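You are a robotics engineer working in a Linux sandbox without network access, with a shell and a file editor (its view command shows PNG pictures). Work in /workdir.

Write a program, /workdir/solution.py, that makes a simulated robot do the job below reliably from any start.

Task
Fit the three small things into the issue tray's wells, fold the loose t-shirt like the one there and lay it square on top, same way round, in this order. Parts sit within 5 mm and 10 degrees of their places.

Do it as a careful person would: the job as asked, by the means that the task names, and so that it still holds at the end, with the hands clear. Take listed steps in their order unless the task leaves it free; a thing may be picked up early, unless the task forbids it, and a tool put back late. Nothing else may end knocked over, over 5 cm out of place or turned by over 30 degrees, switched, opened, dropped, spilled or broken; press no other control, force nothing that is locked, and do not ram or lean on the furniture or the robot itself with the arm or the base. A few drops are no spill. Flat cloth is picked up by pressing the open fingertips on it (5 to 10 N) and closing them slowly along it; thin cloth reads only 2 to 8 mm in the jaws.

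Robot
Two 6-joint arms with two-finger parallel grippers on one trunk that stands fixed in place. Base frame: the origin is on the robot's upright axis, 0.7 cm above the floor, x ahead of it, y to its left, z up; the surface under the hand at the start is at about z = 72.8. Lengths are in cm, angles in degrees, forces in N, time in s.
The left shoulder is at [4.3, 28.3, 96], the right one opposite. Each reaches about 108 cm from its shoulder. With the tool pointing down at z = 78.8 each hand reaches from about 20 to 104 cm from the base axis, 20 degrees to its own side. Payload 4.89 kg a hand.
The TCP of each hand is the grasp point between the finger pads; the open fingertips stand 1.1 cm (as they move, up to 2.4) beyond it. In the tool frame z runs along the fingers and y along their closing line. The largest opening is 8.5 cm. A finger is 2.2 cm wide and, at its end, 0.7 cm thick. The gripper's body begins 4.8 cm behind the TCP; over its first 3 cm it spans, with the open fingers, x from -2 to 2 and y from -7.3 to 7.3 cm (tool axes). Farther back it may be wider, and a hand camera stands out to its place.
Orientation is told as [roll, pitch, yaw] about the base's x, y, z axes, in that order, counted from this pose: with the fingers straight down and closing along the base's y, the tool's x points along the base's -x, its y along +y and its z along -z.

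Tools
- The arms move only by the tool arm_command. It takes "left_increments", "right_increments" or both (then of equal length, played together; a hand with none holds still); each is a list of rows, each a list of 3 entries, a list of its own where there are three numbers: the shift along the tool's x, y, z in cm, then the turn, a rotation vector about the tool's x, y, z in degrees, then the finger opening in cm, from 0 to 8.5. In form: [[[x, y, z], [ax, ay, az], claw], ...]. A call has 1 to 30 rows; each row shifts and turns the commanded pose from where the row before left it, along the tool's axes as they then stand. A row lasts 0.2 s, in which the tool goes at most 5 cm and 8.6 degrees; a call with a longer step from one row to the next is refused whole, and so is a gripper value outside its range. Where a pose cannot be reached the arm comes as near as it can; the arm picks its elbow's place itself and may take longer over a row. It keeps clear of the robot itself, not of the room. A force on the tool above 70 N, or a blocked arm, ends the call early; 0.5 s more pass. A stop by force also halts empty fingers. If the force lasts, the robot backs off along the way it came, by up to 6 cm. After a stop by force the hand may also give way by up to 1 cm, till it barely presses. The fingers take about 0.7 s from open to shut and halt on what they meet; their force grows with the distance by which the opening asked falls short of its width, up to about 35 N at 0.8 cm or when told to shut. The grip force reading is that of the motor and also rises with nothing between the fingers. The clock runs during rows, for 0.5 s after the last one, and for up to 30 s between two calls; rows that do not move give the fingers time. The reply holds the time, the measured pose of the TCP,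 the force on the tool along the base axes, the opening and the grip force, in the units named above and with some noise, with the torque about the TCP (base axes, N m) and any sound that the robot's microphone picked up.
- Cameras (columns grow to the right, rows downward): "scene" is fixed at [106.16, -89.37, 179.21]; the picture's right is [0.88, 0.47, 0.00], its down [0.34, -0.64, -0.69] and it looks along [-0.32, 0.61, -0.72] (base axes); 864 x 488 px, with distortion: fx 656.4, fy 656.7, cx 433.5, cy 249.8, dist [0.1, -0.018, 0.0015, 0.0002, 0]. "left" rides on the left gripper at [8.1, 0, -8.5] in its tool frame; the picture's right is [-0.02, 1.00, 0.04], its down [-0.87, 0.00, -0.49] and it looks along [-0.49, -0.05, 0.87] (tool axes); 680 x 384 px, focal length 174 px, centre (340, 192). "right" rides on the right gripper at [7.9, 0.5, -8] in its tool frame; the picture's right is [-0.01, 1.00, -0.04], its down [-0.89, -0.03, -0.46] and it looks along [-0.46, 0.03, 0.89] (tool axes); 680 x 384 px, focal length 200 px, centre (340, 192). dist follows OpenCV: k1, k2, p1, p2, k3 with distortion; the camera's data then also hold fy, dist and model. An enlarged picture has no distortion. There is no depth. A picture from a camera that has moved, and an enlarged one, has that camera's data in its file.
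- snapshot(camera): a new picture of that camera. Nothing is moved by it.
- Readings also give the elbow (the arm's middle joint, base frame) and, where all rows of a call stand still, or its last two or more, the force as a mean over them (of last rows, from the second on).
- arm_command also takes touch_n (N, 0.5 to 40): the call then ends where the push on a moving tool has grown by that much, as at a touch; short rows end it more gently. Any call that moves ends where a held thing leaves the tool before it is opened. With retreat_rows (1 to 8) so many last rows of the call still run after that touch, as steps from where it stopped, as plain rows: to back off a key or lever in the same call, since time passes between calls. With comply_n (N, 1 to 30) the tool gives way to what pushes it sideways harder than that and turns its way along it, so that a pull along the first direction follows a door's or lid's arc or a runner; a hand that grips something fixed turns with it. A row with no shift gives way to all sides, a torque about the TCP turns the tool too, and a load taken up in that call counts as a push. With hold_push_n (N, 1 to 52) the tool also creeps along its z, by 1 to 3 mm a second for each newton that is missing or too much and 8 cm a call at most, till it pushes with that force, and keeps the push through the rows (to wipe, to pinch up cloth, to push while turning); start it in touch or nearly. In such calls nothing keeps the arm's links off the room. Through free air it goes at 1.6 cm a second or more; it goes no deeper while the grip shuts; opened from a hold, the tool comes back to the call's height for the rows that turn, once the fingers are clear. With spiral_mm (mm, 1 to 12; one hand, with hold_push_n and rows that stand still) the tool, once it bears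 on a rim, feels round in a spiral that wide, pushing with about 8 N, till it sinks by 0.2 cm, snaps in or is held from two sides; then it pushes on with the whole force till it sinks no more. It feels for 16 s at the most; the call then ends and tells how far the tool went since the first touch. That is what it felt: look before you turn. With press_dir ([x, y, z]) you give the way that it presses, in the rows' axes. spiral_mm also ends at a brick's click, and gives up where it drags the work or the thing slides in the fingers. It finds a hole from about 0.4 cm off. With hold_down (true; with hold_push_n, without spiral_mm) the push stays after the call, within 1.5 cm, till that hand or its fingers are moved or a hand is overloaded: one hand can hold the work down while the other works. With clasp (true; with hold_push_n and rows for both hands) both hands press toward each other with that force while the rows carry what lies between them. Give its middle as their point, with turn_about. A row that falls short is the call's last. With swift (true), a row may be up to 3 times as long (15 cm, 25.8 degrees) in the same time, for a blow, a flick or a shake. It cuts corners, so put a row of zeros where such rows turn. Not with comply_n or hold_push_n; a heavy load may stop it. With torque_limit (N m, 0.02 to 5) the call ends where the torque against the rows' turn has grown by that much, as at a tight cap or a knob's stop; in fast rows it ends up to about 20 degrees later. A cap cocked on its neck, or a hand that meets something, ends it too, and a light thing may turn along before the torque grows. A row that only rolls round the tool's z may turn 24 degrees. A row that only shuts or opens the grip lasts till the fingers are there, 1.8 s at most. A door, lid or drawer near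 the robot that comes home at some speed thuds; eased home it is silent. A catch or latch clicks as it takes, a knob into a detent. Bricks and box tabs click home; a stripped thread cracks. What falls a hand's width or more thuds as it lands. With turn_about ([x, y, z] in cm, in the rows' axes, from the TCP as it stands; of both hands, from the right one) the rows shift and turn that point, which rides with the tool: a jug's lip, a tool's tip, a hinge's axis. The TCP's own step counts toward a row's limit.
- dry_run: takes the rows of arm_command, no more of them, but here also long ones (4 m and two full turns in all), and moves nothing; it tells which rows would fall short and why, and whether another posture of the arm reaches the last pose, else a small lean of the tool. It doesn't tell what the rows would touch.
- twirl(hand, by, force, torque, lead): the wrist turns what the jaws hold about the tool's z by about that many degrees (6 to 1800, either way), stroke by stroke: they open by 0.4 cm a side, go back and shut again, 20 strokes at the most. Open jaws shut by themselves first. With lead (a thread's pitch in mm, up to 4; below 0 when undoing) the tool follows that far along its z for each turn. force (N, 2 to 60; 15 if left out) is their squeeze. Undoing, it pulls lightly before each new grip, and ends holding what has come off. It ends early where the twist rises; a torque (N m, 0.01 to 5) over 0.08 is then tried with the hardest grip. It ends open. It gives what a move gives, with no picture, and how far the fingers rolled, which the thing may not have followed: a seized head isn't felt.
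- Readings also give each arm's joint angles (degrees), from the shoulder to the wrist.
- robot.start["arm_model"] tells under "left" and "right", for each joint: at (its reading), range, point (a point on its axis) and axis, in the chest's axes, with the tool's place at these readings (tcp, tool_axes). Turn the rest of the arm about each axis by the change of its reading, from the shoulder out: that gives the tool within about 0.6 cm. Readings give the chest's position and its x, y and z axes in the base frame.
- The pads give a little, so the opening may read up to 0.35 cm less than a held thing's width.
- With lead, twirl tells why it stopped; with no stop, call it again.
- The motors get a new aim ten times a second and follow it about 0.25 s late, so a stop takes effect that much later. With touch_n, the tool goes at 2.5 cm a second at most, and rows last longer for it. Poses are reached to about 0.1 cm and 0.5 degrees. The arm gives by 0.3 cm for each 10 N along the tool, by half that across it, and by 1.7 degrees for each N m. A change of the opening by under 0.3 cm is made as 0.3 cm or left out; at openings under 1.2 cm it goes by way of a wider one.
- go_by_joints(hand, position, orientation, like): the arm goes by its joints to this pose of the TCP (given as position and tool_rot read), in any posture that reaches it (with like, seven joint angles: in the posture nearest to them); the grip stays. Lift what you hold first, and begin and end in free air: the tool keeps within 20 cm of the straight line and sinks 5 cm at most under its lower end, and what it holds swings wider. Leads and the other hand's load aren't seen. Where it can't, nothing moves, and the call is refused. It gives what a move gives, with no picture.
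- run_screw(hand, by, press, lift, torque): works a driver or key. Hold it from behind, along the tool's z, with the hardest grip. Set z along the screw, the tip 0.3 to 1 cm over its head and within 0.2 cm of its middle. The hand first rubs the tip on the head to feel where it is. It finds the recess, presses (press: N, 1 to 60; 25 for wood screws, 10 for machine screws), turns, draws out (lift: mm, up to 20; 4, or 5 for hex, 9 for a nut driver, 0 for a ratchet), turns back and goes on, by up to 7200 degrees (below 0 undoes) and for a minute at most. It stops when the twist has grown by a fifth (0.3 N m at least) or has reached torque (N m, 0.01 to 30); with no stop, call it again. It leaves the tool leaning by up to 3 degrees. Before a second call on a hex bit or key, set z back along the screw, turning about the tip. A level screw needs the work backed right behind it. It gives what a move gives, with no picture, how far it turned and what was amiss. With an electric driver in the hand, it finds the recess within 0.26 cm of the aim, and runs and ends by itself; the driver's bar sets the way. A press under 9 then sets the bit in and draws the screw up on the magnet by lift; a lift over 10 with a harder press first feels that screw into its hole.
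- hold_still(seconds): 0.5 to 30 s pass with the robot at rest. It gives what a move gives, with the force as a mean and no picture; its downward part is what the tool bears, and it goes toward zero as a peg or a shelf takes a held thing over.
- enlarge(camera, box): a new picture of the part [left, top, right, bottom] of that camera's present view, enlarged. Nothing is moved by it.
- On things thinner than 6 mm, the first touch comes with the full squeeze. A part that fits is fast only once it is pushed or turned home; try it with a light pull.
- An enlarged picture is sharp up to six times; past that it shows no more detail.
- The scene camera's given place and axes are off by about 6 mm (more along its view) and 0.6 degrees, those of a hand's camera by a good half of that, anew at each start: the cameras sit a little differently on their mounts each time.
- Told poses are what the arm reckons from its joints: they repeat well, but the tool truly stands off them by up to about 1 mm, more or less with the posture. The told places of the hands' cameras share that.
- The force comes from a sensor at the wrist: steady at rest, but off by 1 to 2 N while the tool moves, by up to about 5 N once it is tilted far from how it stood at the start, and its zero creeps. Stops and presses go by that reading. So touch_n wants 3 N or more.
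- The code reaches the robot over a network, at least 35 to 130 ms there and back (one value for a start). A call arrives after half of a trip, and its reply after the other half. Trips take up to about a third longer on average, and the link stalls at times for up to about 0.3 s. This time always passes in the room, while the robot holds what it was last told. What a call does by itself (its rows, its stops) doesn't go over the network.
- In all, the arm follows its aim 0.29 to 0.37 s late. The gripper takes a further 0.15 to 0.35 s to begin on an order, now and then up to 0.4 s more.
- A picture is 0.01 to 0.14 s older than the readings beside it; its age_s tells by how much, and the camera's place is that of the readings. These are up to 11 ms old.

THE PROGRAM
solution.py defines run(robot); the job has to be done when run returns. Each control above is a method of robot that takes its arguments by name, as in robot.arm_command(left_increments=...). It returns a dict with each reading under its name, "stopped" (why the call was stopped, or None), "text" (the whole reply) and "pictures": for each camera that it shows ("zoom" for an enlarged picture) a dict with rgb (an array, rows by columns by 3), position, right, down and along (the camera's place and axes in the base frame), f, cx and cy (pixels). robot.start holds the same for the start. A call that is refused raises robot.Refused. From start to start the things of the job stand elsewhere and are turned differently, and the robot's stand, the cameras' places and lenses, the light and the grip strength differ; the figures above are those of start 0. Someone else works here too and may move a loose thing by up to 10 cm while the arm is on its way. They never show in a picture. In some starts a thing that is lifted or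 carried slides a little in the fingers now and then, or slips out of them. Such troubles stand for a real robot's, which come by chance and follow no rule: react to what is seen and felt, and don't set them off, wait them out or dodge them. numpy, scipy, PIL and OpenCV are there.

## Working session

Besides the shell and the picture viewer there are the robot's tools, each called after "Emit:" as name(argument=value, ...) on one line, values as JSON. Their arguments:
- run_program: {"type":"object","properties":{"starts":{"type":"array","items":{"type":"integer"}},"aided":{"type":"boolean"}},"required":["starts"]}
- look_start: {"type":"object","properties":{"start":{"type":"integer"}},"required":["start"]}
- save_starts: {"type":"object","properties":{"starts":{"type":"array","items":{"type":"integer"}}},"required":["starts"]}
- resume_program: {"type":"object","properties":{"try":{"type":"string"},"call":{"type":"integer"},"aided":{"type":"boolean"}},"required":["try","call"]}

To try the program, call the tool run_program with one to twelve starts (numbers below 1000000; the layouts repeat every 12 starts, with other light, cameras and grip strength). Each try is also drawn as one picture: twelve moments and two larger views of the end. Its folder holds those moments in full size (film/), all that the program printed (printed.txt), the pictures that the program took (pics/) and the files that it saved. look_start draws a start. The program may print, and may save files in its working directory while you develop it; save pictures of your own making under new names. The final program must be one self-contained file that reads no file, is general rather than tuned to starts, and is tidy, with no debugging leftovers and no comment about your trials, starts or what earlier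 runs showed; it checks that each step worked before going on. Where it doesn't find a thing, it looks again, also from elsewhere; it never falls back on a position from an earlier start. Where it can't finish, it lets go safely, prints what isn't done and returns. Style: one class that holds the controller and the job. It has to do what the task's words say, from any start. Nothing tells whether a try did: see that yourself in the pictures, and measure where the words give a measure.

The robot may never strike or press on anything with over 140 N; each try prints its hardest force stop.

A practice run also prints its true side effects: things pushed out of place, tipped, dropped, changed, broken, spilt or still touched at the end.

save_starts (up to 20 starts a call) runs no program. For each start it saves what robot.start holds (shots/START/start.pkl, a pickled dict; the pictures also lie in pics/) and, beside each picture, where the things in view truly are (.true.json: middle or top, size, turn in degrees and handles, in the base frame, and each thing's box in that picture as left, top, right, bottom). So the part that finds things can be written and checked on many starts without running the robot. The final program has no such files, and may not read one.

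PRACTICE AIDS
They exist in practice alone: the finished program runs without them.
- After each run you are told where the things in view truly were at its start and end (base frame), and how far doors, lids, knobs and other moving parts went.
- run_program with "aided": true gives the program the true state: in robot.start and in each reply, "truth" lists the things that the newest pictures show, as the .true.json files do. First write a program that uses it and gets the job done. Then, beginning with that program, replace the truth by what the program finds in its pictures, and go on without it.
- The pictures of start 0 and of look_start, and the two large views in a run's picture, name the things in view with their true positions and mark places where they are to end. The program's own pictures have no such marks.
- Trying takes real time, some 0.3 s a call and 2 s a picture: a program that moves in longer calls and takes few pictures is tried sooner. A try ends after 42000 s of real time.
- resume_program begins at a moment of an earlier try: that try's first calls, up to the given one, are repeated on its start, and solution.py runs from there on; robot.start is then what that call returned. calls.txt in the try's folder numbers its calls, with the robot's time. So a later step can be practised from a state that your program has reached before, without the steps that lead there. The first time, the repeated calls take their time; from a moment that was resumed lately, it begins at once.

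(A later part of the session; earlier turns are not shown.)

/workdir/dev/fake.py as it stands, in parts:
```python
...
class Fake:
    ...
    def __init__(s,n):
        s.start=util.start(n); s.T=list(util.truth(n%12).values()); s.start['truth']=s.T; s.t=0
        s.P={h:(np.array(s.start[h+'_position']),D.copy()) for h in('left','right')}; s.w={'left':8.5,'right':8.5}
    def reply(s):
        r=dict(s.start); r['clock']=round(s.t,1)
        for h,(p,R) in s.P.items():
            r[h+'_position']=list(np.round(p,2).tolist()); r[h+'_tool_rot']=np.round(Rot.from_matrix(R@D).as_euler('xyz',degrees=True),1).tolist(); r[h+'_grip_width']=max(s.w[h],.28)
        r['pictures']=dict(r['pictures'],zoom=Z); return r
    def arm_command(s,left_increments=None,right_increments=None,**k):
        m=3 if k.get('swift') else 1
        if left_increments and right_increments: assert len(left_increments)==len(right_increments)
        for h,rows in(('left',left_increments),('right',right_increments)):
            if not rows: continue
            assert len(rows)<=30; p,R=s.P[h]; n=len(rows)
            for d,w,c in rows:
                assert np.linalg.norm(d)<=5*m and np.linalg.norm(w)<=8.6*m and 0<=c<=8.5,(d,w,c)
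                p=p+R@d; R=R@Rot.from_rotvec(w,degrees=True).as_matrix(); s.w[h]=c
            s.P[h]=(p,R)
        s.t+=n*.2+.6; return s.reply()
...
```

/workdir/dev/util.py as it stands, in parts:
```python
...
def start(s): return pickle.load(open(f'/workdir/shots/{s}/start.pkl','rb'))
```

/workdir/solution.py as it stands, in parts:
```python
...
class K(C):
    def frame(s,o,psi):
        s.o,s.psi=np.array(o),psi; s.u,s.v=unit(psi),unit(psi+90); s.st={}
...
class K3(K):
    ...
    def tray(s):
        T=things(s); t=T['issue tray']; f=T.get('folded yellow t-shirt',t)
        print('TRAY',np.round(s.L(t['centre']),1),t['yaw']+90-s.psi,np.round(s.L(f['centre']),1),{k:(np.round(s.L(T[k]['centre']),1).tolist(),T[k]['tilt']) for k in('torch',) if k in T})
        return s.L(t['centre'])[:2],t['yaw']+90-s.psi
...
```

View /workdir/pics/o.png

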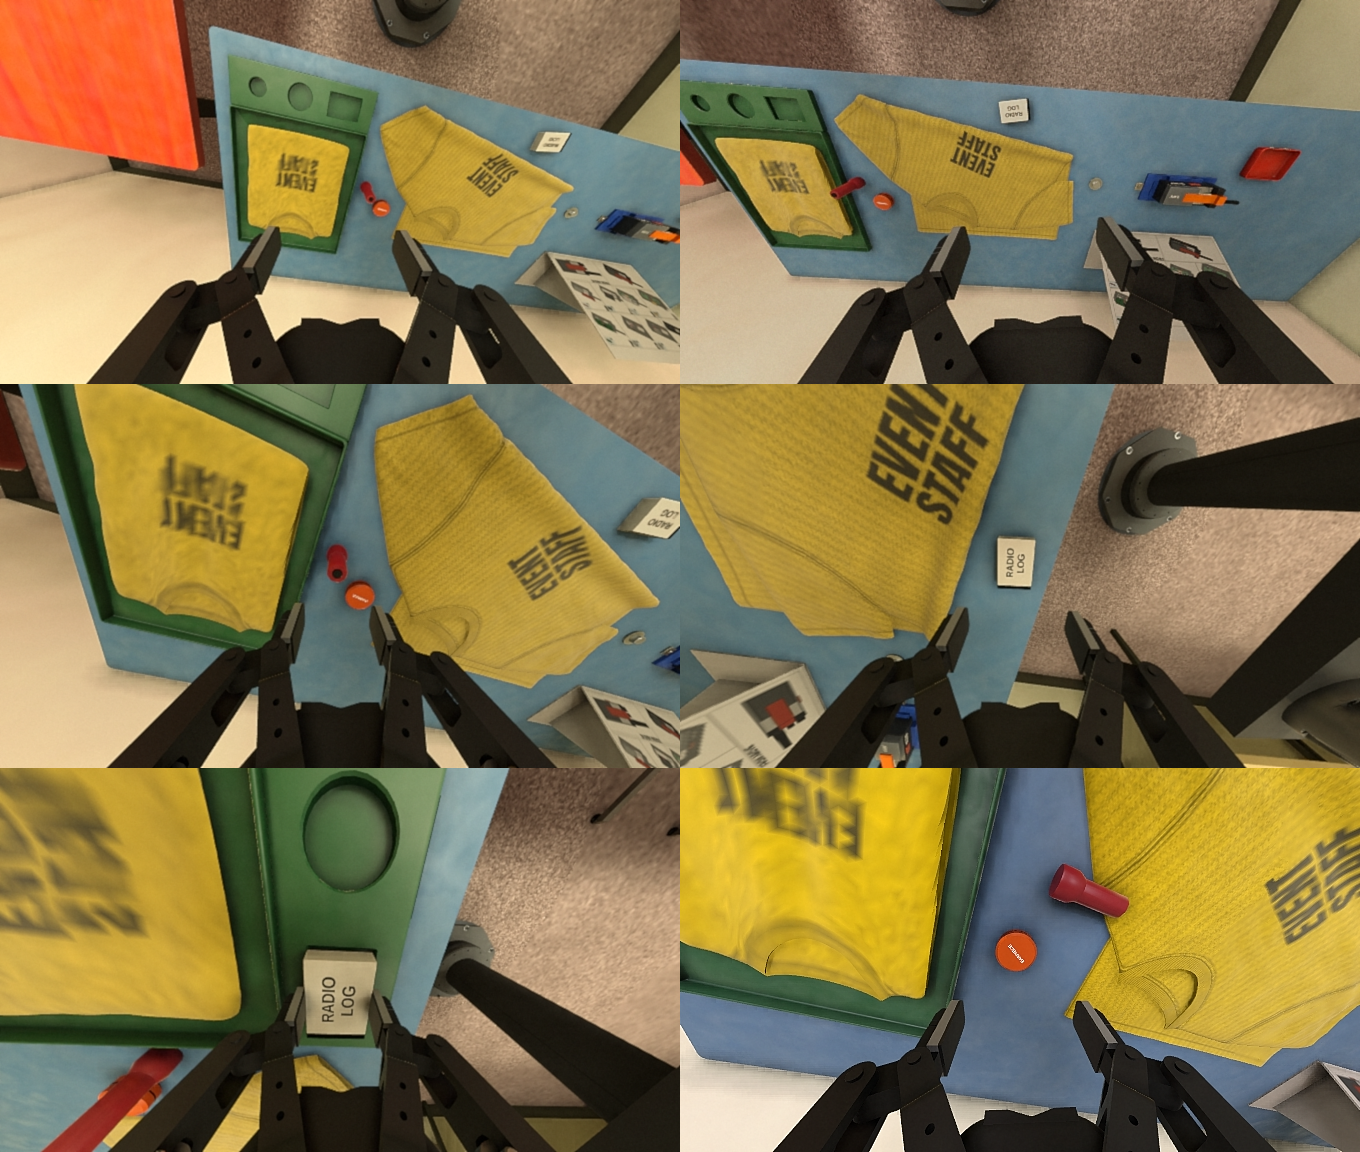

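```bash
mkdir -p /workdir/src && cd /workdir/src && cat > a_head.py <<'E'
"""Kit out the issue tray: seat three small things, then fold the t-shirt onto its pile.

Lengths are in cm and angles in degrees. Once the tray is found, everything is told in the
table frame: its origin is on the table under the tray's middle, x runs from the wells to
the collar of the folded shirt, y to the left and z up.

A hand's pose is the vector (x, y, z, yaw, lean towards x, lean towards y, opening).
"""
import cv2
import numpy as np
from scipy import ndimage
from scipy.optimize import least_squares
from scipy.spatial.transform import Rotation

HANDS = ("left", "right")
UP = np.array([0.0, 0.0, 1.0])
FINGERS_DOWN = np.diag([-1.0, 1.0, -1.0])
OPEN = 8.5
ROW_TIME, ROW_TURN, CALL_ROWS = 0.2, 8.0, 30
CLEAR_SIGHT = np.array([-0.19, 0.0, 0.98])  # middle of the view past the fingers, in tool axes


def turn(yaw):
    """Rotation about the vertical."""
    return Rotation.from_euler("z", yaw, degrees=True).as_matrix()


def heading(vector):
    return np.degrees(np.arctan2(vector[1], vector[0]))


def wrap(angle, period=360.0):
    return (angle + period / 2) % period - period / 2


def tool_axes(pose):
    lean = Rotation.from_rotvec([pose[5], -pose[4], 0], degrees=True).as_matrix()
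    return lean @ turn(pose[3]) @ FINGERS_DOWN


def changed(pose, shift=(0, 0, 0), opening=None):
    """A copy of the pose, shifted and with another opening."""
    return np.r_[pose[:3] + shift, pose[3:6], pose[6] if opening is None else opening]


def tip_pose(tip, yaw, lean, opening):
    """The pose that has the lowest edge of the fingertips at `tip`."""
    pose = np.r_[tip, yaw, lean, opening].astype(float)
    length = 2.4 - 5.7 * (0.9945 - np.sqrt(1 - ((opening / 2 - 0.6) / 5.7) ** 2))
    fingers = tool_axes(pose)[:, 2]
    return changed(pose, 1.1 * np.hypot(*fingers[:2]) * UP - length * fingers)


def project(picture, points):
    """Pixel (column, row) of points in a picture."""
    local = (np.asarray(points) - picture["place"]) @ picture["axes"]
    return picture["f"] * local[..., :2] / np.maximum(local[..., 2:], 1e-3) + picture["centre"]


E
cat > b_ctrl.py <<'E'
class IssueTrayJob:
    def __init__(self, robot):
        self.robot = robot
        self.reply = robot.start
        self.origin, self.axes = np.zeros(3), np.eye(3)
        self.opening = {hand: min(OPEN, self.reply[hand + "_grip_width"]) for hand in HANDS}
        self.camera_error = {hand: np.zeros(6) for hand in HANDS}
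        self.camera = {}
        for hand in HANDS:
            picture = self.read_picture(hand, robot.start["pictures"][hand])
            pose = self.pose(hand)
            axes = tool_axes(pose)
            self.camera[hand] = dict(picture, place=(picture["place"] - pose[:3]) @ axes,
                                     axes=axes.T @ picture["axes"])

    # ------------------------------------------------------------------ arms

    def pose(self, hand):
        """The measured pose of a hand, with the opening last asked for."""
        place = (np.array(self.reply[hand + "_position"]) - self.origin) @ self.axes
        axes = self.axes.T @ Rotation.from_euler("xyz", self.reply[hand + "_tool_rot"], degrees=True).as_matrix()
        fingers = -axes[:, 2]
        aside = max(np.hypot(*fingers[:2]), 1e-9)
        lean = fingers[:2] / aside * np.degrees(np.arctan2(aside, -fingers[2]))
        yaw = heading(Rotation.from_rotvec([-lean[1], lean[0], 0], degrees=True).apply(axes[:, 0]))
        joints = self.reply[hand + "_joint angles"]
        wound = joints[0] - joints[6] - heading(self.axes[:, 0])
        return np.r_[place, wound + wrap(yaw - wound), lean, self.opening[hand]]

    def width(self, hand):
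        return self.reply[hand + "_grip_width"]

    def shoulder(self, hand):
        return (np.array([6.0, 42.0 if hand == "left" else -42.0, 96.0]) - self.origin) @ self.axes

    def spare_reach(self, hand, pose):
        """By how much the arm could still stretch at this pose."""
        fingers = tool_axes(pose)[:, 2]
        wrist = pose[:3] - 24.2 * fingers - self.shoulder(hand)
        distance = max(np.hypot(*wrist[:2]), 13.5)
        offset = np.degrees(np.arcsin(13.4 / distance)) * (1 if hand == "left" else -1)
        ahead, across, _ = turn(heading(wrist) + offset).T
        link = np.cross(fingers, across)
        joint = wrist - 10 * link / np.linalg.norm(link)
        return 81.7 - np.hypot(joint @ ahead, joint[2])

    def within_reach(self, hand, pose):
        """The pose, drawn towards the shoulder as far as the arm needs."""
        inward = -turn(heading(pose[:3] - self.shoulder(hand)))[:, 0]
        for _ in range(200):
            if self.spare_reach(hand, pose) > 1.5:
                break
            pose = changed(pose, 0.25 * inward)
        return pose

    def send(self, hands, path, **options):
        """Play a list of poses (one row for each hand) as one call, from where the hands are."""
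        for index, hand in enumerate(hands):
            poses = [self.pose(hand)] + [step[index] for step in path]
            rows = []
            for before, after in zip(poses, poses[1:]):
                axes = tool_axes(before)
                spin = Rotation.from_matrix(axes.T @ tool_axes(after)).as_rotvec(degrees=True)
                rows.append([((after[:3] - before[:3]) @ axes).tolist(), spin.tolist(),
                             float(np.clip(after[6], 0, OPEN))])
            options[hand + "_increments"] = rows
            self.opening[hand] = rows[-1][2]
        self.reply = self.robot.arm_command(**options)

    def move(self, *goals, speed=22.0, **options):
        """Go through goals ({hand: pose}) in straight lines. True if the last one was reached."""
        hands = list(goals[0])
        ahead = [np.array([goal[hand] for hand in hands]) for goal in goals]
        setbacks = 0
        while ahead and setbacks < 3:
            path = [np.array([self.pose(hand) for hand in hands])]
            for goal in ahead:
                step = goal - path[-1]
                rows = max(np.linalg.norm(step[:, :3], axis=1).max() / (speed * ROW_TIME),
                           (abs(step[:, 3]) + np.hypot(step[:, 4], step[:, 5])).max() / ROW_TURN)
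                path += list(np.linspace(path[-1], goal, max(1, int(np.ceil(rows - 0.05))) + 1)[1:])
            sent, ahead = np.array(path[1:CALL_ROWS + 1]), path[CALL_ROWS + 1:]
            self.send(hands, sent, **options)
            if self.reply["stopped"]:
                return False
            misses = np.linalg.norm(sent[:, :, :3] - [self.pose(hand)[:3] for hand in hands], axis=2).max(1)
            if misses[-1] > 1.5:
                setbacks += 1
                ahead = list(sent[min(misses.argmin() + 2, len(sent) - 1):]) + ahead
        return not ahead

    def grip(self, hand, opening):
        self.send([hand], [[changed(self.pose(hand), opening=opening)]])
        return self.width(hand)

    # ------------------------------------------------------------------ cameras

    def read_picture(self, hand, raw):
        """A picture with its camera told in the table frame."""
        picture = dict(rgb=np.ascontiguousarray(raw["rgb"]), f=raw["f"], tool=tool_axes(self.pose(hand)),
                       centre=np.array([raw["cx"], raw["cy"]]) - 0.5,
                       place=(np.array(raw["position"]) - self.origin) @ self.axes,
                       axes=self.axes.T @ np.array([raw["right"], raw["down"], raw["along"]]).T)
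        return self.remounted(picture, self.camera_error[hand])

    @staticmethod
    def remounted(picture, error):
        """The picture with its camera shifted and turned on the gripper by `error`."""
        spin = Rotation.from_rotvec(picture["tool"] @ error[3:], degrees=True).as_matrix()
        return dict(picture, place=picture["place"] + picture["tool"] @ error[:3], axes=spin @ picture["axes"])

    def viewpoint(self, hand, target, distance, yaw=0.0, lean=(0.0, 0.0)):
        """The pose from which the hand's camera has a clear view of the target."""
        pose = np.r_[target, yaw, lean, OPEN].astype(float)
        shift = -tool_axes(pose) @ (self.camera[hand]["place"] + distance * CLEAR_SIGHT)
        return self.within_reach(hand, changed(pose, shift))

    def look(self, hand, middle, half_size):
        """An enlarged picture of a level rectangle, as far as the hand's camera sees it."""
        pose, camera = self.pose(hand), self.camera[hand]
        corners = middle + np.array([[a * half_size[0], b * half_size[1], 0] for a in (-1, 1) for b in (-1, 1)])
        pixels = project(camera, (corners - pose[:3]) @ tool_axes(pose))
        size = np.array(camera["rgb"].shape[1::-1])
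        low = np.clip(pixels.min(0), 0, size - 60)
        high = np.clip(pixels.max(0), low + 60, size)
        reply = self.robot.enlarge(camera=hand, box=[int(edge) for edge in (*low, *high)])
        return self.read_picture(hand, reply["pictures"]["zoom"])

E
cat > ../dev/log.py <<'E'

import builtins, os, pickle, time, json
def print(*a, **k):
    with open('log.txt','a') as f: builtins.print(*a, **k, file=f)
np.set_printoptions(precision=2, suppress=True, linewidth=200)
START=int(os.getcwd().split('start')[-1].split('_')[0]) if 'start' in os.getcwd() else 0
class Spy:
    def __init__(s,r):
        s.r=r; s.start=r.start; s.Refused=r.Refused; s.T={t['name']:t for t in r.start.get('truth',[])}; s.t0=time.time(); s.n=0
    def __getattr__(s,name):
        def call(**k):
            rep=getattr(s.r,name)(**k); s.n+=1
            for t in rep.get('truth',[]): s.T[t['name']]=t
            if name=='arm_command':
                import inspect
                tag='>'.join(f.function for f in inspect.stack(0)[1:6][::-1] if f.function not in('send','move','run','<module>'))
                hs=[h for h in HANDS if h+'_increments' in k]
                print(f"#{s.n} [{time.time()-s.t0:.0f}s t={rep['clock']}] {tag} n={len(k[hs[0]+'_increments'])}",*[f"| {h[0]} {s.job.pose(h,rep)[:6].round(1).tolist()} F{rep[h+'_wrist_force']} w{rep[h+'_grip_width']}" for h in hs],*(['STOP',rep['stopped']] if rep['stopped'] else []),*[('NOTE',x,y) for x,y in rep.items() if not x.startswith(('left_','right_','chest','pict','text','truth','clock','stopped','taken'))])
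            return rep
        return call
class Dev(IssueTrayJob):
    def __init__(s,robot):
        spy=Spy(robot); spy.job=s; super().__init__(spy)
    def pose(s,h,rep=None):
        if rep: s.reply=rep
        return super().pose(h)
    def look(s,hand,middle,half):
        p=super().look(hand,middle,half)
        import inspect
        pickle.dump(dict(p,rgb=None,hand=hand,middle=middle,half=half,origin=s.origin,frame=s.axes,truth=dict(s.robot.T),who=[f.function for f in inspect.stack(0)[1:4]],state={k:v for k,v in vars(s).items() if k not in('robot','reply','camera')}),open(f'look{s.robot.n:03d}.pkl','wb'))
        return p
    def true_frame(s):
        T=s.robot.T; tray=T['issue tray']; oc=np.array(T['yellow t-shirt']['own_corners'])
        return np.array([*tray['centre'][:2],tray['foot_top_z'][0]]),heading(oc[0]-oc[1])-90
    def L(s,p): return (np.array(p)-s.origin)@s.axes
E
cat > ../dev/c1.py <<'E'
def run(robot):
    c=Dev(robot)
    c.move({'left':c.viewpoint('left',(85,15,73),52),'right':c.viewpoint('right',(82,-42,73),52)})
    c.look('right',(85,-42,73),(40,40)); c.look('left',(85,10,73),(35,50))
    o,psi=c.true_frame(); c.origin,c.axes=o,turn(psi); T=c.robot.T
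    W=np.array([-21.5,0,1.5])
    for d,yaw,lean in((32,0,(0,0)),(27,-70,(0,0)),(20,0,(25,0)),(20,0,(-20,0)),(27,70,(0,0))):
        c.move({'right':c.viewpoint('right',W,d,yaw,lean)}); c.look('right',W,(7,19))
    c.move({'left':c.viewpoint('left',(-2,55,0),52)}); c.look('left',(-2,55,0),(26,42))
    c.move({'left':np.r_[c.L((55,60,110)),0,0,0,OPEN]})
    for name in('torch','earpiece case','log book'):
        p=c.L(T[name]['centre']); yaw=heading(p-c.shoulder('right'))
        c.move({'right':c.viewpoint('right',p*[1,1,0]+[0,0,2],24,yaw)}); c.look('right',p,(7,7))
        c.move({'right':c.viewpoint('right',p*[1,1,0]+[0,0,2],24,yaw,25*turn(yaw)[:2,0])}); c.look('right',p,(7,7))
E
cd /workdir && cat src/a_head.py src/b_ctrl.py dev/log.py dev/c1.py > solution.py && python dev/fake.py 0 && cat /tmp/fake/x_start0/log.txt
```

```text
0 ok 29.4 []
#1 [0s t=2.4]  n=9 | l [80.0, 16.2, 115.6, 0.1, -0.2, -0.0] F[0.0, 0.0, 0.0] w8.5 | r [80.0, -42.5, 116.0, 0.0, -0.0, -0.0] F[0.0, 0.0, 0.0] w8.5 ('NOTE', 'arm_model', {'left': {'at': [6.92, 22.35, 0.0, 88.75, 111.26, 90.0, 6.85], 'range': [[-170.0, 170.0], [-95.0, 112.0], [0.0, 0.0], [2.0, 164.0], [-66.0, 273.0], [-170.0, 170.0], [-175.0, 175.0]], 'point': [[6.0, 42.0, 0.0], [4.34, 28.3, 0.0], [4.34, 28.3, 0.0], [21.96, 39.36, 39.31], [58.26, 34.95, 25.2], [56.73, 22.34, 25.2], [66.69, 21.13, 15.23]], 'axis': [[0.0, 0.0, -1.0], [0.1205, 0.9927, 0.0], [0.0, 0.0, 0.0], [0.1205, 0.9927, 0.0], [-0.1205, -0.9927, 0.0], [0.9927, -0.1205, 0.0028], [-0.0028, 0.0004, 1.0]], 'slides': [False, False, False, False, False, False, False], 'tcp': [66.73, 21.13, 1.02], 'tool_axes': [[-1.0, 0.0013, -0.0028], [0.0013, 1.0, -0.0004], [0.0028, -0.0004, -1.0]]}, 'right': {'at': [6.05, 6.89, 0.0, 108.55, 115.49, 89.96, 6.04], 'range': [[-170.0, 170.0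], [-95.0, 112.0], [0.0, 0.0], [2.0, 164.0], [-66.0, 273.0], [-170.0, 170.0], [-175.0, 175.0]], 'point': [[6.0, -42.0, 0.0], [4.55, -28.28, 0.0], [4.55, -28.28, 0.0], [11.0, -40.77, 42.19], [46.2, -37.04, 25.35], [44.86, -24.41, 25.35], [54.81, -23.35, 15.36]], 'axis': [[0.0, 0.0, 1.0], [-0.1053, 0.9944, 0.0], [0.0, 0.0, 0.0], [-0.1053, 0.9944, 0.0], [0.1053, -0.9944, 0.0], [-0.9944, -0.1053, -0.0008], [0.0008, 0.0007, -1.0]], 'slides': [False, False, False, False, False, False, False], 'tcp': [54.82, -23.34, 1.16], 'tool_axes': [[-1.0, -0.0001, -0.0008], [-0.0001, 1.0, 0.0007], [0.0008, 0.0007, -1.0]]}})
#4 [0s t=4.2]  n=6 | r [-19.8, -0.5, 24.9, -0.0, -0.0, -0.0] F[0.0, 0.0, 0.0] w8.5 ('NOTE', 'arm_model', {'left': {'at': [6.92, 22.35, 0.0, 88.75, 111.26, 90.0, 6.85], 'range': [[-170.0, 170.0], [-95.0, 112.0], [0.0, 0.0], [2.0, 164.0], [-66.0, 273.0], [-170.0, 170.0], [-175.0, 175.0]], 'point': [[6.0, 42.0, 0.0], [4.34, 28.3, 0.0], [4.34, 28.3, 0.0], [21.96, 39.36, 39.31], [58.26, 34.95, 25.2], [56.73, 22.34, 25.2], [66.69, 21.13, 15.23]], 'axis': [[0.0, 0.0, -1.0], [0.1205, 0.9927, 0.0], [0.0, 0.0, 0.0], [0.1205, 0.9927, 0.0], [-0.1205, -0.9927, 0.0], [0.9927, -0.1205, 0.0028], [-0.0028, 0.0004, 1.0]], 'slides': [False, False, False, False, False, False, False], 'tcp': [66.73, 21.13, 1.02], 'tool_axes': [[-1.0, 0.0013, -0.0028], [0.0013, 1.0, -0.0004], [0.0028, -0.0004, -1.0]]}, 'right': {'at': [6.05, 6.89, 0.0, 108.55, 115.49, 89.96, 6.04], 'range': [[-170.0, 170.0], [-95.0, 112.0], [0.0, 0.0], [2.0, 164.0], [-66.0, 273.0], [-170.0, 170.0], [-175.0, 175.0]], 'point': [[6.0, -42.0, 0.0], [4.55, -28.28, 0.0], [4.55, -28.28, 0.0], [11.0, -40.77, 42.19], [46.2, -37.04, 25.35], [44.86, -24.41, 25.35], [54.81, -23.35, 15.36]], 'axis': [[0.0, 0.0, 1.0], [-0.1053, 0.9944, 0.0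], [0.0, 0.0, 0.0], [-0.1053, 0.9944, 0.0], [0.1053, -0.9944, 0.0], [-0.9944, -0.1053, -0.0008], [0.0008, 0.0007, -1.0]], 'slides': [False, False, False, False, False, False, False], 'tcp': [54.82, -23.34, 1.16], 'tool_axes': [[-1.0, -0.0001, -0.0008], [-0.0001, 1.0, 0.0007], [0.0008, 0.0007, -1.0]]}})
#6 [0s t=6.6]  n=9 | r [-21.1, -2.7, 20.0, -69.9, -0.0, -0.0] F[0.0, 0.0, 0.0] w8.5 ('NOTE', 'arm_model', {'left': {'at': [6.92, 22.35, 0.0, 88.75, 111.26, 90.0, 6.85], 'range': [[-170.0, 170.0], [-95.0, 112.0], [0.0, 0.0], [2.0, 164.0], [-66.0, 273.0], [-170.0, 170.0], [-175.0, 175.0]], 'point': [[6.0, 42.0, 0.0], [4.34, 28.3, 0.0], [4.34, 28.3, 0.0], [21.96, 39.36, 39.31], [58.26, 34.95, 25.2], [56.73, 22.34, 25.2], [66.69, 21.13, 15.23]], 'axis': [[0.0, 0.0, -1.0], [0.1205, 0.9927, 0.0], [0.0, 0.0, 0.0], [0.1205, 0.9927, 0.0], [-0.1205, -0.9927, 0.0], [0.9927, -0.1205, 0.0028], [-0.0028, 0.0004, 1.0]], 'slides': [False, False, False, False, False, False, False], 'tcp': [66.73, 21.13, 1.02], 'tool_axes': [[-1.0, 0.0013, -0.0028], [0.0013, 1.0, -0.0004], [0.0028, -0.0004, -1.0]]}, 'right': {'at': [6.05, 6.89, 0.0, 108.55, 115.49, 89.96, 6.04], 'range': [[-170.0, 170.0], [-95.0, 112.0], [0.0, 0.0], [2.0, 164.0], [-66.0, 273.0], [-170.0, 170.0], [-175.0, 175.0]], 'point': [[6.0, -42.0, 0.0], [4.55, -28.28, 0.0], [4.55, -28.28, 0.0], [11.0, -40.77, 42.19], [46.2, -37.04, 25.35], [44.86, -24.41, 25.35], [54.81, -23.35, 15.36]], 'axis': [[0.0, 0.0, 1.0], [-0.1053, 0.9944, 0.0], [0.0, 0.0, 0.0], [-0.1053, 0.9944, 0.0], [0.1053, -0.9944, 0.0], [-0.9944, -0.1053, -0.0008], [0.0008, 0.0007, -1.0]], 'slides': [False, False, False, False, False, False, False], 'tcp': [54.82, -23.34, 1.16], 'tool_axes': [[-1.0, -0.0001, -0.0008], [-0.0001, 1.0, 0.0007], [0.0008, 0.0007, -1.0]]}})
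#8 [0s t=9.6]  n=12 | r [-22.8, -0.5, 13.8, -0.0, 25.0, -0.0] F[0.0, 0.0, 0.0] w8.5 ('NOTE', 'arm_model', {'left': {'at': [6.92, 22.35, 0.0, 88.75, 111.26, 90.0, 6.85], 'range': [[-170.0, 170.0], [-95.0, 112.0], [0.0, 0.0], [2.0, 164.0], [-66.0, 273.0], [-170.0, 170.0], [-175.0, 175.0]], 'point': [[6.0, 42.0, 0.0], [4.34, 28.3, 0.0], [4.34, 28.3, 0.0], [21.96, 39.36, 39.31], [58.26, 34.95, 25.2], [56.73, 22.34, 25.2], [66.69, 21.13, 15.23]], 'axis': [[0.0, 0.0, -1.0], [0.1205, 0.9927, 0.0], [0.0, 0.0, 0.0], [0.1205, 0.9927, 0.0], [-0.1205, -0.9927, 0.0], [0.9927, -0.1205, 0.0028], [-0.0028, 0.0004, 1.0]], 'slides': [False, False, False, False, False, False, False], 'tcp': [66.73, 21.13, 1.02], 'tool_axes': [[-1.0, 0.0013, -0.0028], [0.0013, 1.0, -0.0004], [0.0028, -0.0004, -1.0]]}, 'right': {'at': [6.05, 6.89, 0.0, 108.55, 115.49, 89.96, 6.04], 'range': [[-170.0, 170.0], [-95.0, 112.0], [0.0, 0.0], [2.0, 164.0], [-66.0, 273.0], [-170.0, 170.0], [-175.0, 175.0]], 'point': [[6.0, -42.0, 0.0], [4.55, -28.28, 0.0], [4.55, -28.28, 0.0], [11.0, -40.77, 42.19], [46.2, -37.04, 25.35], [44.86, -24.41, 25.35], [54.81, -23.35, 15.36]], 'axis': [[0.0, 0.0, 1.0], [-0.1053, 0.9944, 0.0], [0.0, 0.0, 0.0], [-0.1053, 0.9944, 0.0], [0.1053, -0.9944, 0.0], [-0.9944, -0.1053, -0.0008], [0.0008, 0.0007, -1.0]], 'slides': [False, False, False, False, False, False, False], 'tcp': [54.82, -23.34, 1.16], 'tool_axes': [[-1.0, -0.0001, -0.0008], [-0.0001, 1.0, 0.0007], [0.0008, 0.0007, -1.0]]}})
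#10 [0s t=11.4]  n=6 | r [-13.7, -0.5, 11.1, 0.1, -20.0, -0.0] F[0.0, 0.0, 0.0] w8.5 ('NOTE', 'arm_model', {'left': {'at': [6.92, 22.35, 0.0, 88.75, 111.26, 90.0, 6.85], 'range': [[-170.0, 170.0], [-95.0, 112.0], [0.0, 0.0], [2.0, 164.0], [-66.0, 273.0], [-170.0, 170.0], [-175.0, 175.0]], 'point': [[6.0, 42.0, 0.0], [4.34, 28.3, 0.0], [4.34, 28.3, 0.0], [21.96, 39.36, 39.31], [58.26, 34.95, 25.2], [56.73, 22.34, 25.2], [66.69, 21.13, 15.23]], 'axis': [[0.0, 0.0, -1.0], [0.1205, 0.9927, 0.0], [0.0, 0.0, 0.0], [0.1205, 0.9927, 0.0], [-0.1205, -0.9927, 0.0], [0.9927, -0.1205, 0.0028], [-0.0028, 0.0004, 1.0]], 'slides': [False, False, False, False, False, False, False], 'tcp': [66.73, 21.13, 1.02], 'tool_axes': [[-1.0, 0.0013, -0.0028], [0.0013, 1.0, -0.0004], [0.0028, -0.0004, -1.0]]}, 'right': {'at': [6.05, 6.89, 0.0, 108.55, 115.49, 89.96, 6.04], 'range': [[-170.0, 170.0], [-95.0, 112.0], [0.0, 0.0], [2.0, 164.0], [-66.0, 273.0], [-170.0, 170.0], [-175.0, 175.0]], 'point': [[6.0, -42.0, 0.0], [4.55, -28.28, 0.0], [4.55, -28.28, 0.0], [11.0, -40.77, 42.19], [46.2, -37.04, 25.35], [44.86, -24.41, 25.35], [54.81, -23.35, 15.36]], 'axis': [[0.0, 0.0, 1.0], [-0.1053, 0.9944, 0.0], [0.0, 0.0, 0.0], [-0.1053, 0.9944, 0.0], [0.1053, -0.9944, 0.0], [-0.9944, -0.1053, -0.0008], [0.0008, 0.0007, -1.0]], 'slides': [False, False, False, False, False, False, False], 'tcp': [54.82, -23.34, 1.16], 'tool_axes': [[-1.0, -0.0001, -0.0008], [-0.0001, 1.0, 0.0007], [0.0008, 0.0007, -1.0]]}})
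#12 [0s t=14.4]  n=12 | r [-20.1, 2.4, 20.0, 70.0, -0.0, -0.0] F[0.0, 0.0, 0.0] w8.5 ('NOTE', 'arm_model', {'left': {'at': [6.92, 22.35, 0.0, 88.75, 111.26, 90.0, 6.85], 'range': [[-170.0, 170.0], [-95.0, 112.0], [0.0, 0.0], [2.0, 164.0], [-66.0, 273.0], [-170.0, 170.0], [-175.0, 175.0]], 'point': [[6.0, 42.0, 0.0], [4.34, 28.3, 0.0], [4.34, 28.3, 0.0], [21.96, 39.36, 39.31], [58.26, 34.95, 25.2], [56.73, 22.34, 25.2], [66.69, 21.13, 15.23]], 'axis': [[0.0, 0.0, -1.0], [0.1205, 0.9927, 0.0], [0.0, 0.0, 0.0], [0.1205, 0.9927, 0.0], [-0.1205, -0.9927, 0.0], [0.9927, -0.1205, 0.0028], [-0.0028, 0.0004, 1.0]], 'slides': [False, False, False, False, False, False, False], 'tcp': [66.73, 21.13, 1.02], 'tool_axes': [[-1.0, 0.0013, -0.0028], [0.0013, 1.0, -0.0004], [0.0028, -0.0004, -1.0]]}, 'right': {'at': [6.05, 6.89, 0.0, 108.55, 115.49, 89.96, 6.04], 'range': [[-170.0, 170.0], [-95.0, 112.0], [0.0, 0.0], [2.0, 164.0], [-66.0, 273.0], [-170.0, 170.0], [-175.0, 175.0]], 'point': [[6.0, -42.0, 0.0], [4.55, -28.28, 0.0], [4.55, -28.28, 0.0], [11.0, -40.77, 42.19], [46.2, -37.04, 25.35], [44.86, -24.41, 25.35], [54.81, -23.35, 15.36]], 'axis': [[0.0, 0.0, 1.0], [-0.1053, 0.9944, 0.0], [0.0, 0.0, 0.0], [-0.1053, 0.9944, 0.0], [0.1053, -0.9944, 0.0], [-0.9944, -0.1053, -0.0008], [0.0008, 0.0007, -1.0]], 'slides': [False, False, False, False, False, False, False], 'tcp': [54.82, -23.34, 1.16], 'tool_axes': [[-1.0, -0.0001, -0.0008], [-0.0001, 1.0, 0.0007], [0.0008, 0.0007, -1.0]]}})
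#14 [0s t=15.4]  n=2 | l [-12.8, 57.8, 42.6, -0.0, -0.0, -0.0] F[0.0, 0.0, 0.0] w8.5 ('NOTE', 'arm_model', {'left': {'at': [6.92, 22.35, 0.0, 88.75, 111.26, 90.0, 6.85], 'range': [[-170.0, 170.0], [-95.0, 112.0], [0.0, 0.0], [2.0, 164.0], [-66.0, 273.0], [-170.0, 170.0], [-175.0, 175.0]], 'point': [[6.0, 42.0, 0.0], [4.34, 28.3, 0.0], [4.34, 28.3, 0.0], [21.96, 39.36, 39.31], [58.26, 34.95, 25.2], [56.73, 22.34, 25.2], [66.69, 21.13, 15.23]], 'axis': [[0.0, 0.0, -1.0], [0.1205, 0.9927, 0.0], [0.0, 0.0, 0.0], [0.1205, 0.9927, 0.0], [-0.1205, -0.9927, 0.0], [0.9927, -0.1205, 0.0028], [-0.0028, 0.0004, 1.0]], 'slides': [False, False, False, False, False, False, False], 'tcp': [66.73, 21.13, 1.02], 'tool_axes': [[-1.0, 0.0013, -0.0028], [0.0013, 1.0, -0.0004], [0.0028, -0.0004, -1.0]]}, 'right': {'at': [6.05, 6.89, 0.0, 108.55, 115.49, 89.96, 6.04], 'range': [[-170.0, 170.0], [-95.0, 112.0], [0.0, 0.0], [2.0, 164.0], [-66.0, 273.0], [-170.0, 170.0], [-175.0, 175.0]], 'point': [[6.0, -42.0, 0.0], [4.55, -28.28, 0.0], [4.55, -28.28, 0.0], [11.0, -40.77, 42.19], [46.2, -37.04, 25.35], [44.86, -24.41, 25.35], [54.81, -23.35, 15.36]], 'axis': [[0.0, 0.0, 1.0], [-0.1053, 0.9944, 0.0], [0.0, 0.0, 0.0], [-0.1053, 0.9944, 0.0], [0.1053, -0.9944, 0.0], [-0.9944, -0.1053, -0.0008], [0.0008, 0.0007, -1.0]], 'slides': [False, False, False, False, False, False, False], 'tcp': [54.82, -23.34, 1.16], 'tool_axes': [[-1.0, -0.0001, -0.0008], [-0.0001, 1.0, 0.0007], [0.0008, 0.0007, -1.0]]}})
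#16 [0s t=18.6]  n=13 | l [-40.6, 103.8, 37.2, 0.1, -0.0, -0.0] F[0.0, 0.0, 0.0] w8.5 ('NOTE', 'arm_model', {'left': {'at': [6.92, 22.35, 0.0, 88.75, 111.26, 90.0, 6.85], 'range': [[-170.0, 170.0], [-95.0, 112.0], [0.0, 0.0], [2.0, 164.0], [-66.0, 273.0], [-170.0, 170.0], [-175.0, 175.0]], 'point': [[6.0, 42.0, 0.0], [4.34, 28.3, 0.0], [4.34, 28.3, 0.0], [21.96, 39.36, 39.31], [58.26, 34.95, 25.2], [56.73, 22.34, 25.2], [66.69, 21.13, 15.23]], 'axis': [[0.0, 0.0, -1.0], [0.1205, 0.9927, 0.0], [0.0, 0.0, 0.0], [0.1205, 0.9927, 0.0], [-0.1205, -0.9927, 0.0], [0.9927, -0.1205, 0.0028], [-0.0028, 0.0004, 1.0]], 'slides': [False, False, False, False, False, False, False], 'tcp': [66.73, 21.13, 1.02], 'tool_axes': [[-1.0, 0.0013, -0.0028], [0.0013, 1.0, -0.0004], [0.0028, -0.0004, -1.0]]}, 'right': {'at': [6.05, 6.89, 0.0, 108.55, 115.49, 89.96, 6.04], 'range': [[-170.0, 170.0], [-95.0, 112.0], [0.0, 0.0], [2.0, 164.0], [-66.0, 273.0], [-170.0, 170.0], [-175.0, 175.0]], 'point': [[6.0, -42.0, 0.0], [4.55, -28.28, 0.0], [4.55, -28.28, 0.0], [11.0, -40.77, 42.19], [46.2, -37.04, 25.35], [44.86, -24.41, 25.35], [54.81, -23.35, 15.36]], 'axis': [[0.0, 0.0, 1.0], [-0.1053, 0.9944, 0.0], [0.0, 0.0, 0.0], [-0.1053, 0.9944, 0.0], [0.1053, -0.9944, 0.0], [-0.9944, -0.1053, -0.0008], [0.0008, 0.0007, -1.0]], 'slides': [False, False, False, False, False, False, False], 'tcp': [54.82, -23.34, 1.16], 'tool_axes': [[-1.0, -0.0001, -0.0008], [-0.0001, 1.0, 0.0007], [0.0008, 0.0007, -1.0]]}})
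#17 [0s t=20.6]  n=7 | r [1.1, 22.5, 17.6, 17.7, -0.0, -0.0] F[0.0, 0.0, 0.0] w8.5 ('NOTE', 'arm_model', {'left': {'at': [6.92, 22.35, 0.0, 88.75, 111.26, 90.0, 6.85], 'range': [[-170.0, 170.0], [-95.0, 112.0], [0.0, 0.0], [2.0, 164.0], [-66.0, 273.0], [-170.0, 170.0], [-175.0, 175.0]], 'point': [[6.0, 42.0, 0.0], [4.34, 28.3, 0.0], [4.34, 28.3, 0.0], [21.96, 39.36, 39.31], [58.26, 34.95, 25.2], [56.73, 22.34, 25.2], [66.69, 21.13, 15.23]], 'axis': [[0.0, 0.0, -1.0], [0.1205, 0.9927, 0.0], [0.0, 0.0, 0.0], [0.1205, 0.9927, 0.0], [-0.1205, -0.9927, 0.0], [0.9927, -0.1205, 0.0028], [-0.0028, 0.0004, 1.0]], 'slides': [False, False, False, False, False, False, False], 'tcp': [66.73, 21.13, 1.02], 'tool_axes': [[-1.0, 0.0013, -0.0028], [0.0013, 1.0, -0.0004], [0.0028, -0.0004, -1.0]]}, 'right': {'at': [6.05, 6.89, 0.0, 108.55, 115.49, 89.96, 6.04], 'range': [[-170.0, 170.0], [-95.0, 112.0], [0.0, 0.0], [2.0, 164.0], [-66.0, 273.0], [-170.0, 170.0], [-175.0, 175.0]], 'point': [[6.0, -42.0, 0.0], [4.55, -28.28, 0.0], [4.55, -28.28, 0.0], [11.0, -40.77, 42.19], [46.2, -37.04, 25.35], [44.86, -24.41, 25.35], [54.81, -23.35, 15.36]], 'axis': [[0.0, 0.0, 1.0], [-0.1053, 0.9944, 0.0], [0.0, 0.0, 0.0], [-0.1053, 0.9944, 0.0], [0.1053, -0.9944, 0.0], [-0.9944, -0.1053, -0.0008], [0.0008, 0.0007, -1.0]], 'slides': [False, False, False, False, False, False, False], 'tcp': [54.82, -23.34, 1.16], 'tool_axes': [[-1.0, -0.0001, -0.0008], [-0.0001, 1.0, 0.0007], [0.0008, 0.0007, -1.0]]}})
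#19 [0s t=22.0]  n=4 | r [-5.5, 20.4, 17.5, 17.7, 23.8, 7.6] F[0.0, 0.0, 0.0] w8.5 ('NOTE', 'arm_model', {'left': {'at': [6.92, 22.35, 0.0, 88.75, 111.26, 90.0, 6.85], 'range': [[-170.0, 170.0], [-95.0, 112.0], [0.0, 0.0], [2.0, 164.0], [-66.0, 273.0], [-170.0, 170.0], [-175.0, 175.0]], 'point': [[6.0, 42.0, 0.0], [4.34, 28.3, 0.0], [4.34, 28.3, 0.0], [21.96, 39.36, 39.31], [58.26, 34.95, 25.2], [56.73, 22.34, 25.2], [66.69, 21.13, 15.23]], 'axis': [[0.0, 0.0, -1.0], [0.1205, 0.9927, 0.0], [0.0, 0.0, 0.0], [0.1205, 0.9927, 0.0], [-0.1205, -0.9927, 0.0], [0.9927, -0.1205, 0.0028], [-0.0028, 0.0004, 1.0]], 'slides': [False, False, False, False, False, False, False], 'tcp': [66.73, 21.13, 1.02], 'tool_axes': [[-1.0, 0.0013, -0.0028], [0.0013, 1.0, -0.0004], [0.0028, -0.0004, -1.0]]}, 'right': {'at': [6.05, 6.89, 0.0, 108.55, 115.49, 89.96, 6.04], 'range': [[-170.0, 170.0], [-95.0, 112.0], [0.0, 0.0], [2.0, 164.0], [-66.0, 273.0], [-170.0, 170.0], [-175.0, 175.0]], 'point': [[6.0, -42.0, 0.0], [4.55, -28.28, 0.0], [4.55, -28.28, 0.0], [11.0, -40.77, 42.19], [46.2, -37.04, 25.35], [44.86, -24.41, 25.35], [54.81, -23.35, 15.36]], 'axis': [[0.0, 0.0, 1.0], [-0.1053, 0.9944, 0.0], [0.0, 0.0, 0.0], [-0.1053, 0.9944, 0.0], [0.1053, -0.9944, 0.0], [-0.9944, -0.1053, -0.0008], [0.0008, 0.0007, -1.0]], 'slides': [False, False, False, False, False, False, False], 'tcp': [54.82, -23.34, 1.16], 'tool_axes': [[-1.0, -0.0001, -0.0008], [-0.0001, 1.0, 0.0007], [0.0008, 0.0007, -1.0]]}})
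#21 [0s t=23.4]  n=4 | r [5.9, 23.3, 17.6, 17.2, -0.0, -0.0] F[0.0, 0.0, 0.0] w8.5 ('NOTE', 'arm_model', {'left': {'at': [6.92, 22.35, 0.0, 88.75, 111.26, 90.0, 6.85], 'range': [[-170.0, 170.0], [-95.0, 112.0], [0.0, 0.0], [2.0, 164.0], [-66.0, 273.0], [-170.0, 170.0], [-175.0, 175.0]], 'point': [[6.0, 42.0, 0.0], [4.34, 28.3, 0.0], [4.34, 28.3, 0.0], [21.96, 39.36, 39.31], [58.26, 34.95, 25.2], [56.73, 22.34, 25.2], [66.69, 21.13, 15.23]], 'axis': [[0.0, 0.0, -1.0], [0.1205, 0.9927, 0.0], [0.0, 0.0, 0.0], [0.1205, 0.9927, 0.0], [-0.1205, -0.9927, 0.0], [0.9927, -0.1205, 0.0028], [-0.0028, 0.0004, 1.0]], 'slides': [False, False, False, False, False, False, False], 'tcp': [66.73, 21.13, 1.02], 'tool_axes': [[-1.0, 0.0013, -0.0028], [0.0013, 1.0, -0.0004], [0.0028, -0.0004, -1.0]]}, 'right': {'at': [6.05, 6.89, 0.0, 108.55, 115.49, 89.96, 6.04], 'range': [[-170.0, 170.0], [-95.0, 112.0], [0.0, 0.0], [2.0, 164.0], [-66.0, 273.0], [-170.0, 170.0], [-175.0, 175.0]], 'point': [[6.0, -42.0, 0.0], [4.55, -28.28, 0.0], [4.55, -28.28, 0.0], [11.0, -40.77, 42.19], [46.2, -37.04, 25.35], [44.86, -24.41, 25.35], [54.81, -23.35, 15.36]], 'axis': [[0.0, 0.0, 1.0], [-0.1053, 0.9944, 0.0], [0.0, 0.0, 0.0], [-0.1053, 0.9944, 0.0], [0.1053, -0.9944, 0.0], [-0.9944, -0.1053, -0.0008], [0.0008, 0.0007, -1.0]], 'slides': [False, False, False, False, False, False, False], 'tcp': [54.82, -23.34, 1.16], 'tool_axes': [[-1.0, -0.0001, -0.0008], [-0.0001, 1.0, 0.0007], [0.0008, 0.0007, -1.0]]}})
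#23 [0s t=24.8]  n=4 | r [4.1, 22.7, 17.5, 17.2, 23.9, 7.4] F[0.0, 0.0, 0.0] w8.5 ('NOTE', 'arm_model', {'left': {'at': [6.92, 22.35, 0.0, 88.75, 111.26, 90.0, 6.85], 'range': [[-170.0, 170.0], [-95.0, 112.0], [0.0, 0.0], [2.0, 164.0], [-66.0, 273.0], [-170.0, 170.0], [-175.0, 175.0]], 'point': [[6.0, 42.0, 0.0], [4.34, 28.3, 0.0], [4.34, 28.3, 0.0], [21.96, 39.36, 39.31], [58.26, 34.95, 25.2], [56.73, 22.34, 25.2], [66.69, 21.13, 15.23]], 'axis': [[0.0, 0.0, -1.0], [0.1205, 0.9927, 0.0], [0.0, 0.0, 0.0], [0.1205, 0.9927, 0.0], [-0.1205, -0.9927, 0.0], [0.9927, -0.1205, 0.0028], [-0.0028, 0.0004, 1.0]], 'slides': [False, False, False, False, False, False, False], 'tcp': [66.73, 21.13, 1.02], 'tool_axes': [[-1.0, 0.0013, -0.0028], [0.0013, 1.0, -0.0004], [0.0028, -0.0004, -1.0]]}, 'right': {'at': [6.05, 6.89, 0.0, 108.55, 115.49, 89.96, 6.04], 'range': [[-170.0, 170.0], [-95.0, 112.0], [0.0, 0.0], [2.0, 164.0], [-66.0, 273.0], [-170.0, 170.0], [-175.0, 175.0]], 'point': [[6.0, -42.0, 0.0], [4.55, -28.28, 0.0], [4.55, -28.28, 0.0], [11.0, -40.77, 42.19], [46.2, -37.04, 25.35], [44.86, -24.41, 25.35], [54.81, -23.35, 15.36]], 'axis': [[0.0, 0.0, 1.0], [-0.1053, 0.9944, 0.0], [0.0, 0.0, 0.0], [-0.1053, 0.9944, 0.0], [0.1053, -0.9944, 0.0], [-0.9944, -0.1053, -0.0008], [0.0008, 0.0007, -1.0]], 'slides': [False, False, False, False, False, False, False], 'tcp': [54.82, -23.34, 1.16], 'tool_axes': [[-1.0, -0.0001, -0.0008], [-0.0001, 1.0, 0.0007], [0.0008, 0.0007, -1.0]]}})
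#25 [0s t=28.0]  n=13 | r [-27.1, 69.4, 17.6, 54.5, -0.0, -0.0] F[0.0, 0.0, 0.0] w8.5 ('NOTE', 'arm_model', {'left': {'at': [6.92, 22.35, 0.0, 88.75, 111.26, 90.0, 6.85], 'range': [[-170.0, 170.0], [-95.0, 112.0], [0.0, 0.0], [2.0, 164.0], [-66.0, 273.0], [-170.0, 170.0], [-175.0, 175.0]], 'point': [[6.0, 42.0, 0.0], [4.34, 28.3, 0.0], [4.34, 28.3, 0.0], [21.96, 39.36, 39.31], [58.26, 34.95, 25.2], [56.73, 22.34, 25.2], [66.69, 21.13, 15.23]], 'axis': [[0.0, 0.0, -1.0], [0.1205, 0.9927, 0.0], [0.0, 0.0, 0.0], [0.1205, 0.9927, 0.0], [-0.1205, -0.9927, 0.0], [0.9927, -0.1205, 0.0028], [-0.0028, 0.0004, 1.0]], 'slides': [False, False, False, False, False, False, False], 'tcp': [66.73, 21.13, 1.02], 'tool_axes': [[-1.0, 0.0013, -0.0028], [0.0013, 1.0, -0.0004], [0.0028, -0.0004, -1.0]]}, 'right': {'at': [6.05, 6.89, 0.0, 108.55, 115.49, 89.96, 6.04], 'range': [[-170.0, 170.0], [-95.0, 112.0], [0.0, 0.0], [2.0, 164.0], [-66.0, 273.0], [-170.0, 170.0], [-175.0, 175.0]], 'point': [[6.0, -42.0, 0.0], [4.55, -28.28, 0.0], [4.55, -28.28, 0.0], [11.0, -40.77, 42.19], [46.2, -37.04, 25.35], [44.86, -24.41, 25.35], [54.81, -23.35, 15.36]], 'axis': [[0.0, 0.0, 1.0], [-0.1053, 0.9944, 0.0], [0.0, 0.0, 0.0], [-0.1053, 0.9944, 0.0], [0.1053, -0.9944, 0.0], [-0.9944, -0.1053, -0.0008], [0.0008, 0.0007, -1.0]], 'slides': [False, False, False, False, False, False, False], 'tcp': [54.82, -23.34, 1.16], 'tool_axes': [[-1.0, -0.0001, -0.0008], [-0.0001, 1.0, 0.0007], [0.0008, 0.0007, -1.0]]}})
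#27 [0s t=29.4]  n=4 | r [-25.1, 72.1, 17.5, 54.4, 14.6, 20.3] F[0.0, 0.0, 0.0] w8.5 ('NOTE', 'arm_model', {'left': {'at': [6.92, 22.35, 0.0, 88.75, 111.26, 90.0, 6.85], 'range': [[-170.0, 170.0], [-95.0, 112.0], [0.0, 0.0], [2.0, 164.0], [-66.0, 273.0], [-170.0, 170.0], [-175.0, 175.0]], 'point': [[6.0, 42.0, 0.0], [4.34, 28.3, 0.0], [4.34, 28.3, 0.0], [21.96, 39.36, 39.31], [58.26, 34.95, 25.2], [56.73, 22.34, 25.2], [66.69, 21.13, 15.23]], 'axis': [[0.0, 0.0, -1.0], [0.1205, 0.9927, 0.0], [0.0, 0.0, 0.0], [0.1205, 0.9927, 0.0], [-0.1205, -0.9927, 0.0], [0.9927, -0.1205, 0.0028], [-0.0028, 0.0004, 1.0]], 'slides': [False, False, False, False, False, False, False], 'tcp': [66.73, 21.13, 1.02], 'tool_axes': [[-1.0, 0.0013, -0.0028], [0.0013, 1.0, -0.0004], [0.0028, -0.0004, -1.0]]}, 'right': {'at': [6.05, 6.89, 0.0, 108.55, 115.49, 89.96, 6.04], 'range': [[-170.0, 170.0], [-95.0, 112.0], [0.0, 0.0], [2.0, 164.0], [-66.0, 273.0], [-170.0, 170.0], [-175.0, 175.0]], 'point': [[6.0, -42.0, 0.0], [4.55, -28.28, 0.0], [4.55, -28.28, 0.0], [11.0, -40.77, 42.19], [46.2, -37.04, 25.35], [44.86, -24.41, 25.35], [54.81, -23.35, 15.36]], 'axis': [[0.0, 0.0, 1.0], [-0.1053, 0.9944, 0.0], [0.0, 0.0, 0.0], [-0.1053, 0.9944, 0.0], [0.1053, -0.9944, 0.0], [-0.9944, -0.1053, -0.0008], [0.0008, 0.0007, -1.0]], 'slides': [False, False, False, False, False, False, False], 'tcp': [54.82, -23.34, 1.16], 'tool_axes': [[-1.0, -0.0001, -0.0008], [-0.0001, 1.0, 0.0007], [0.0008, 0.0007, -1.0]]}})
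```

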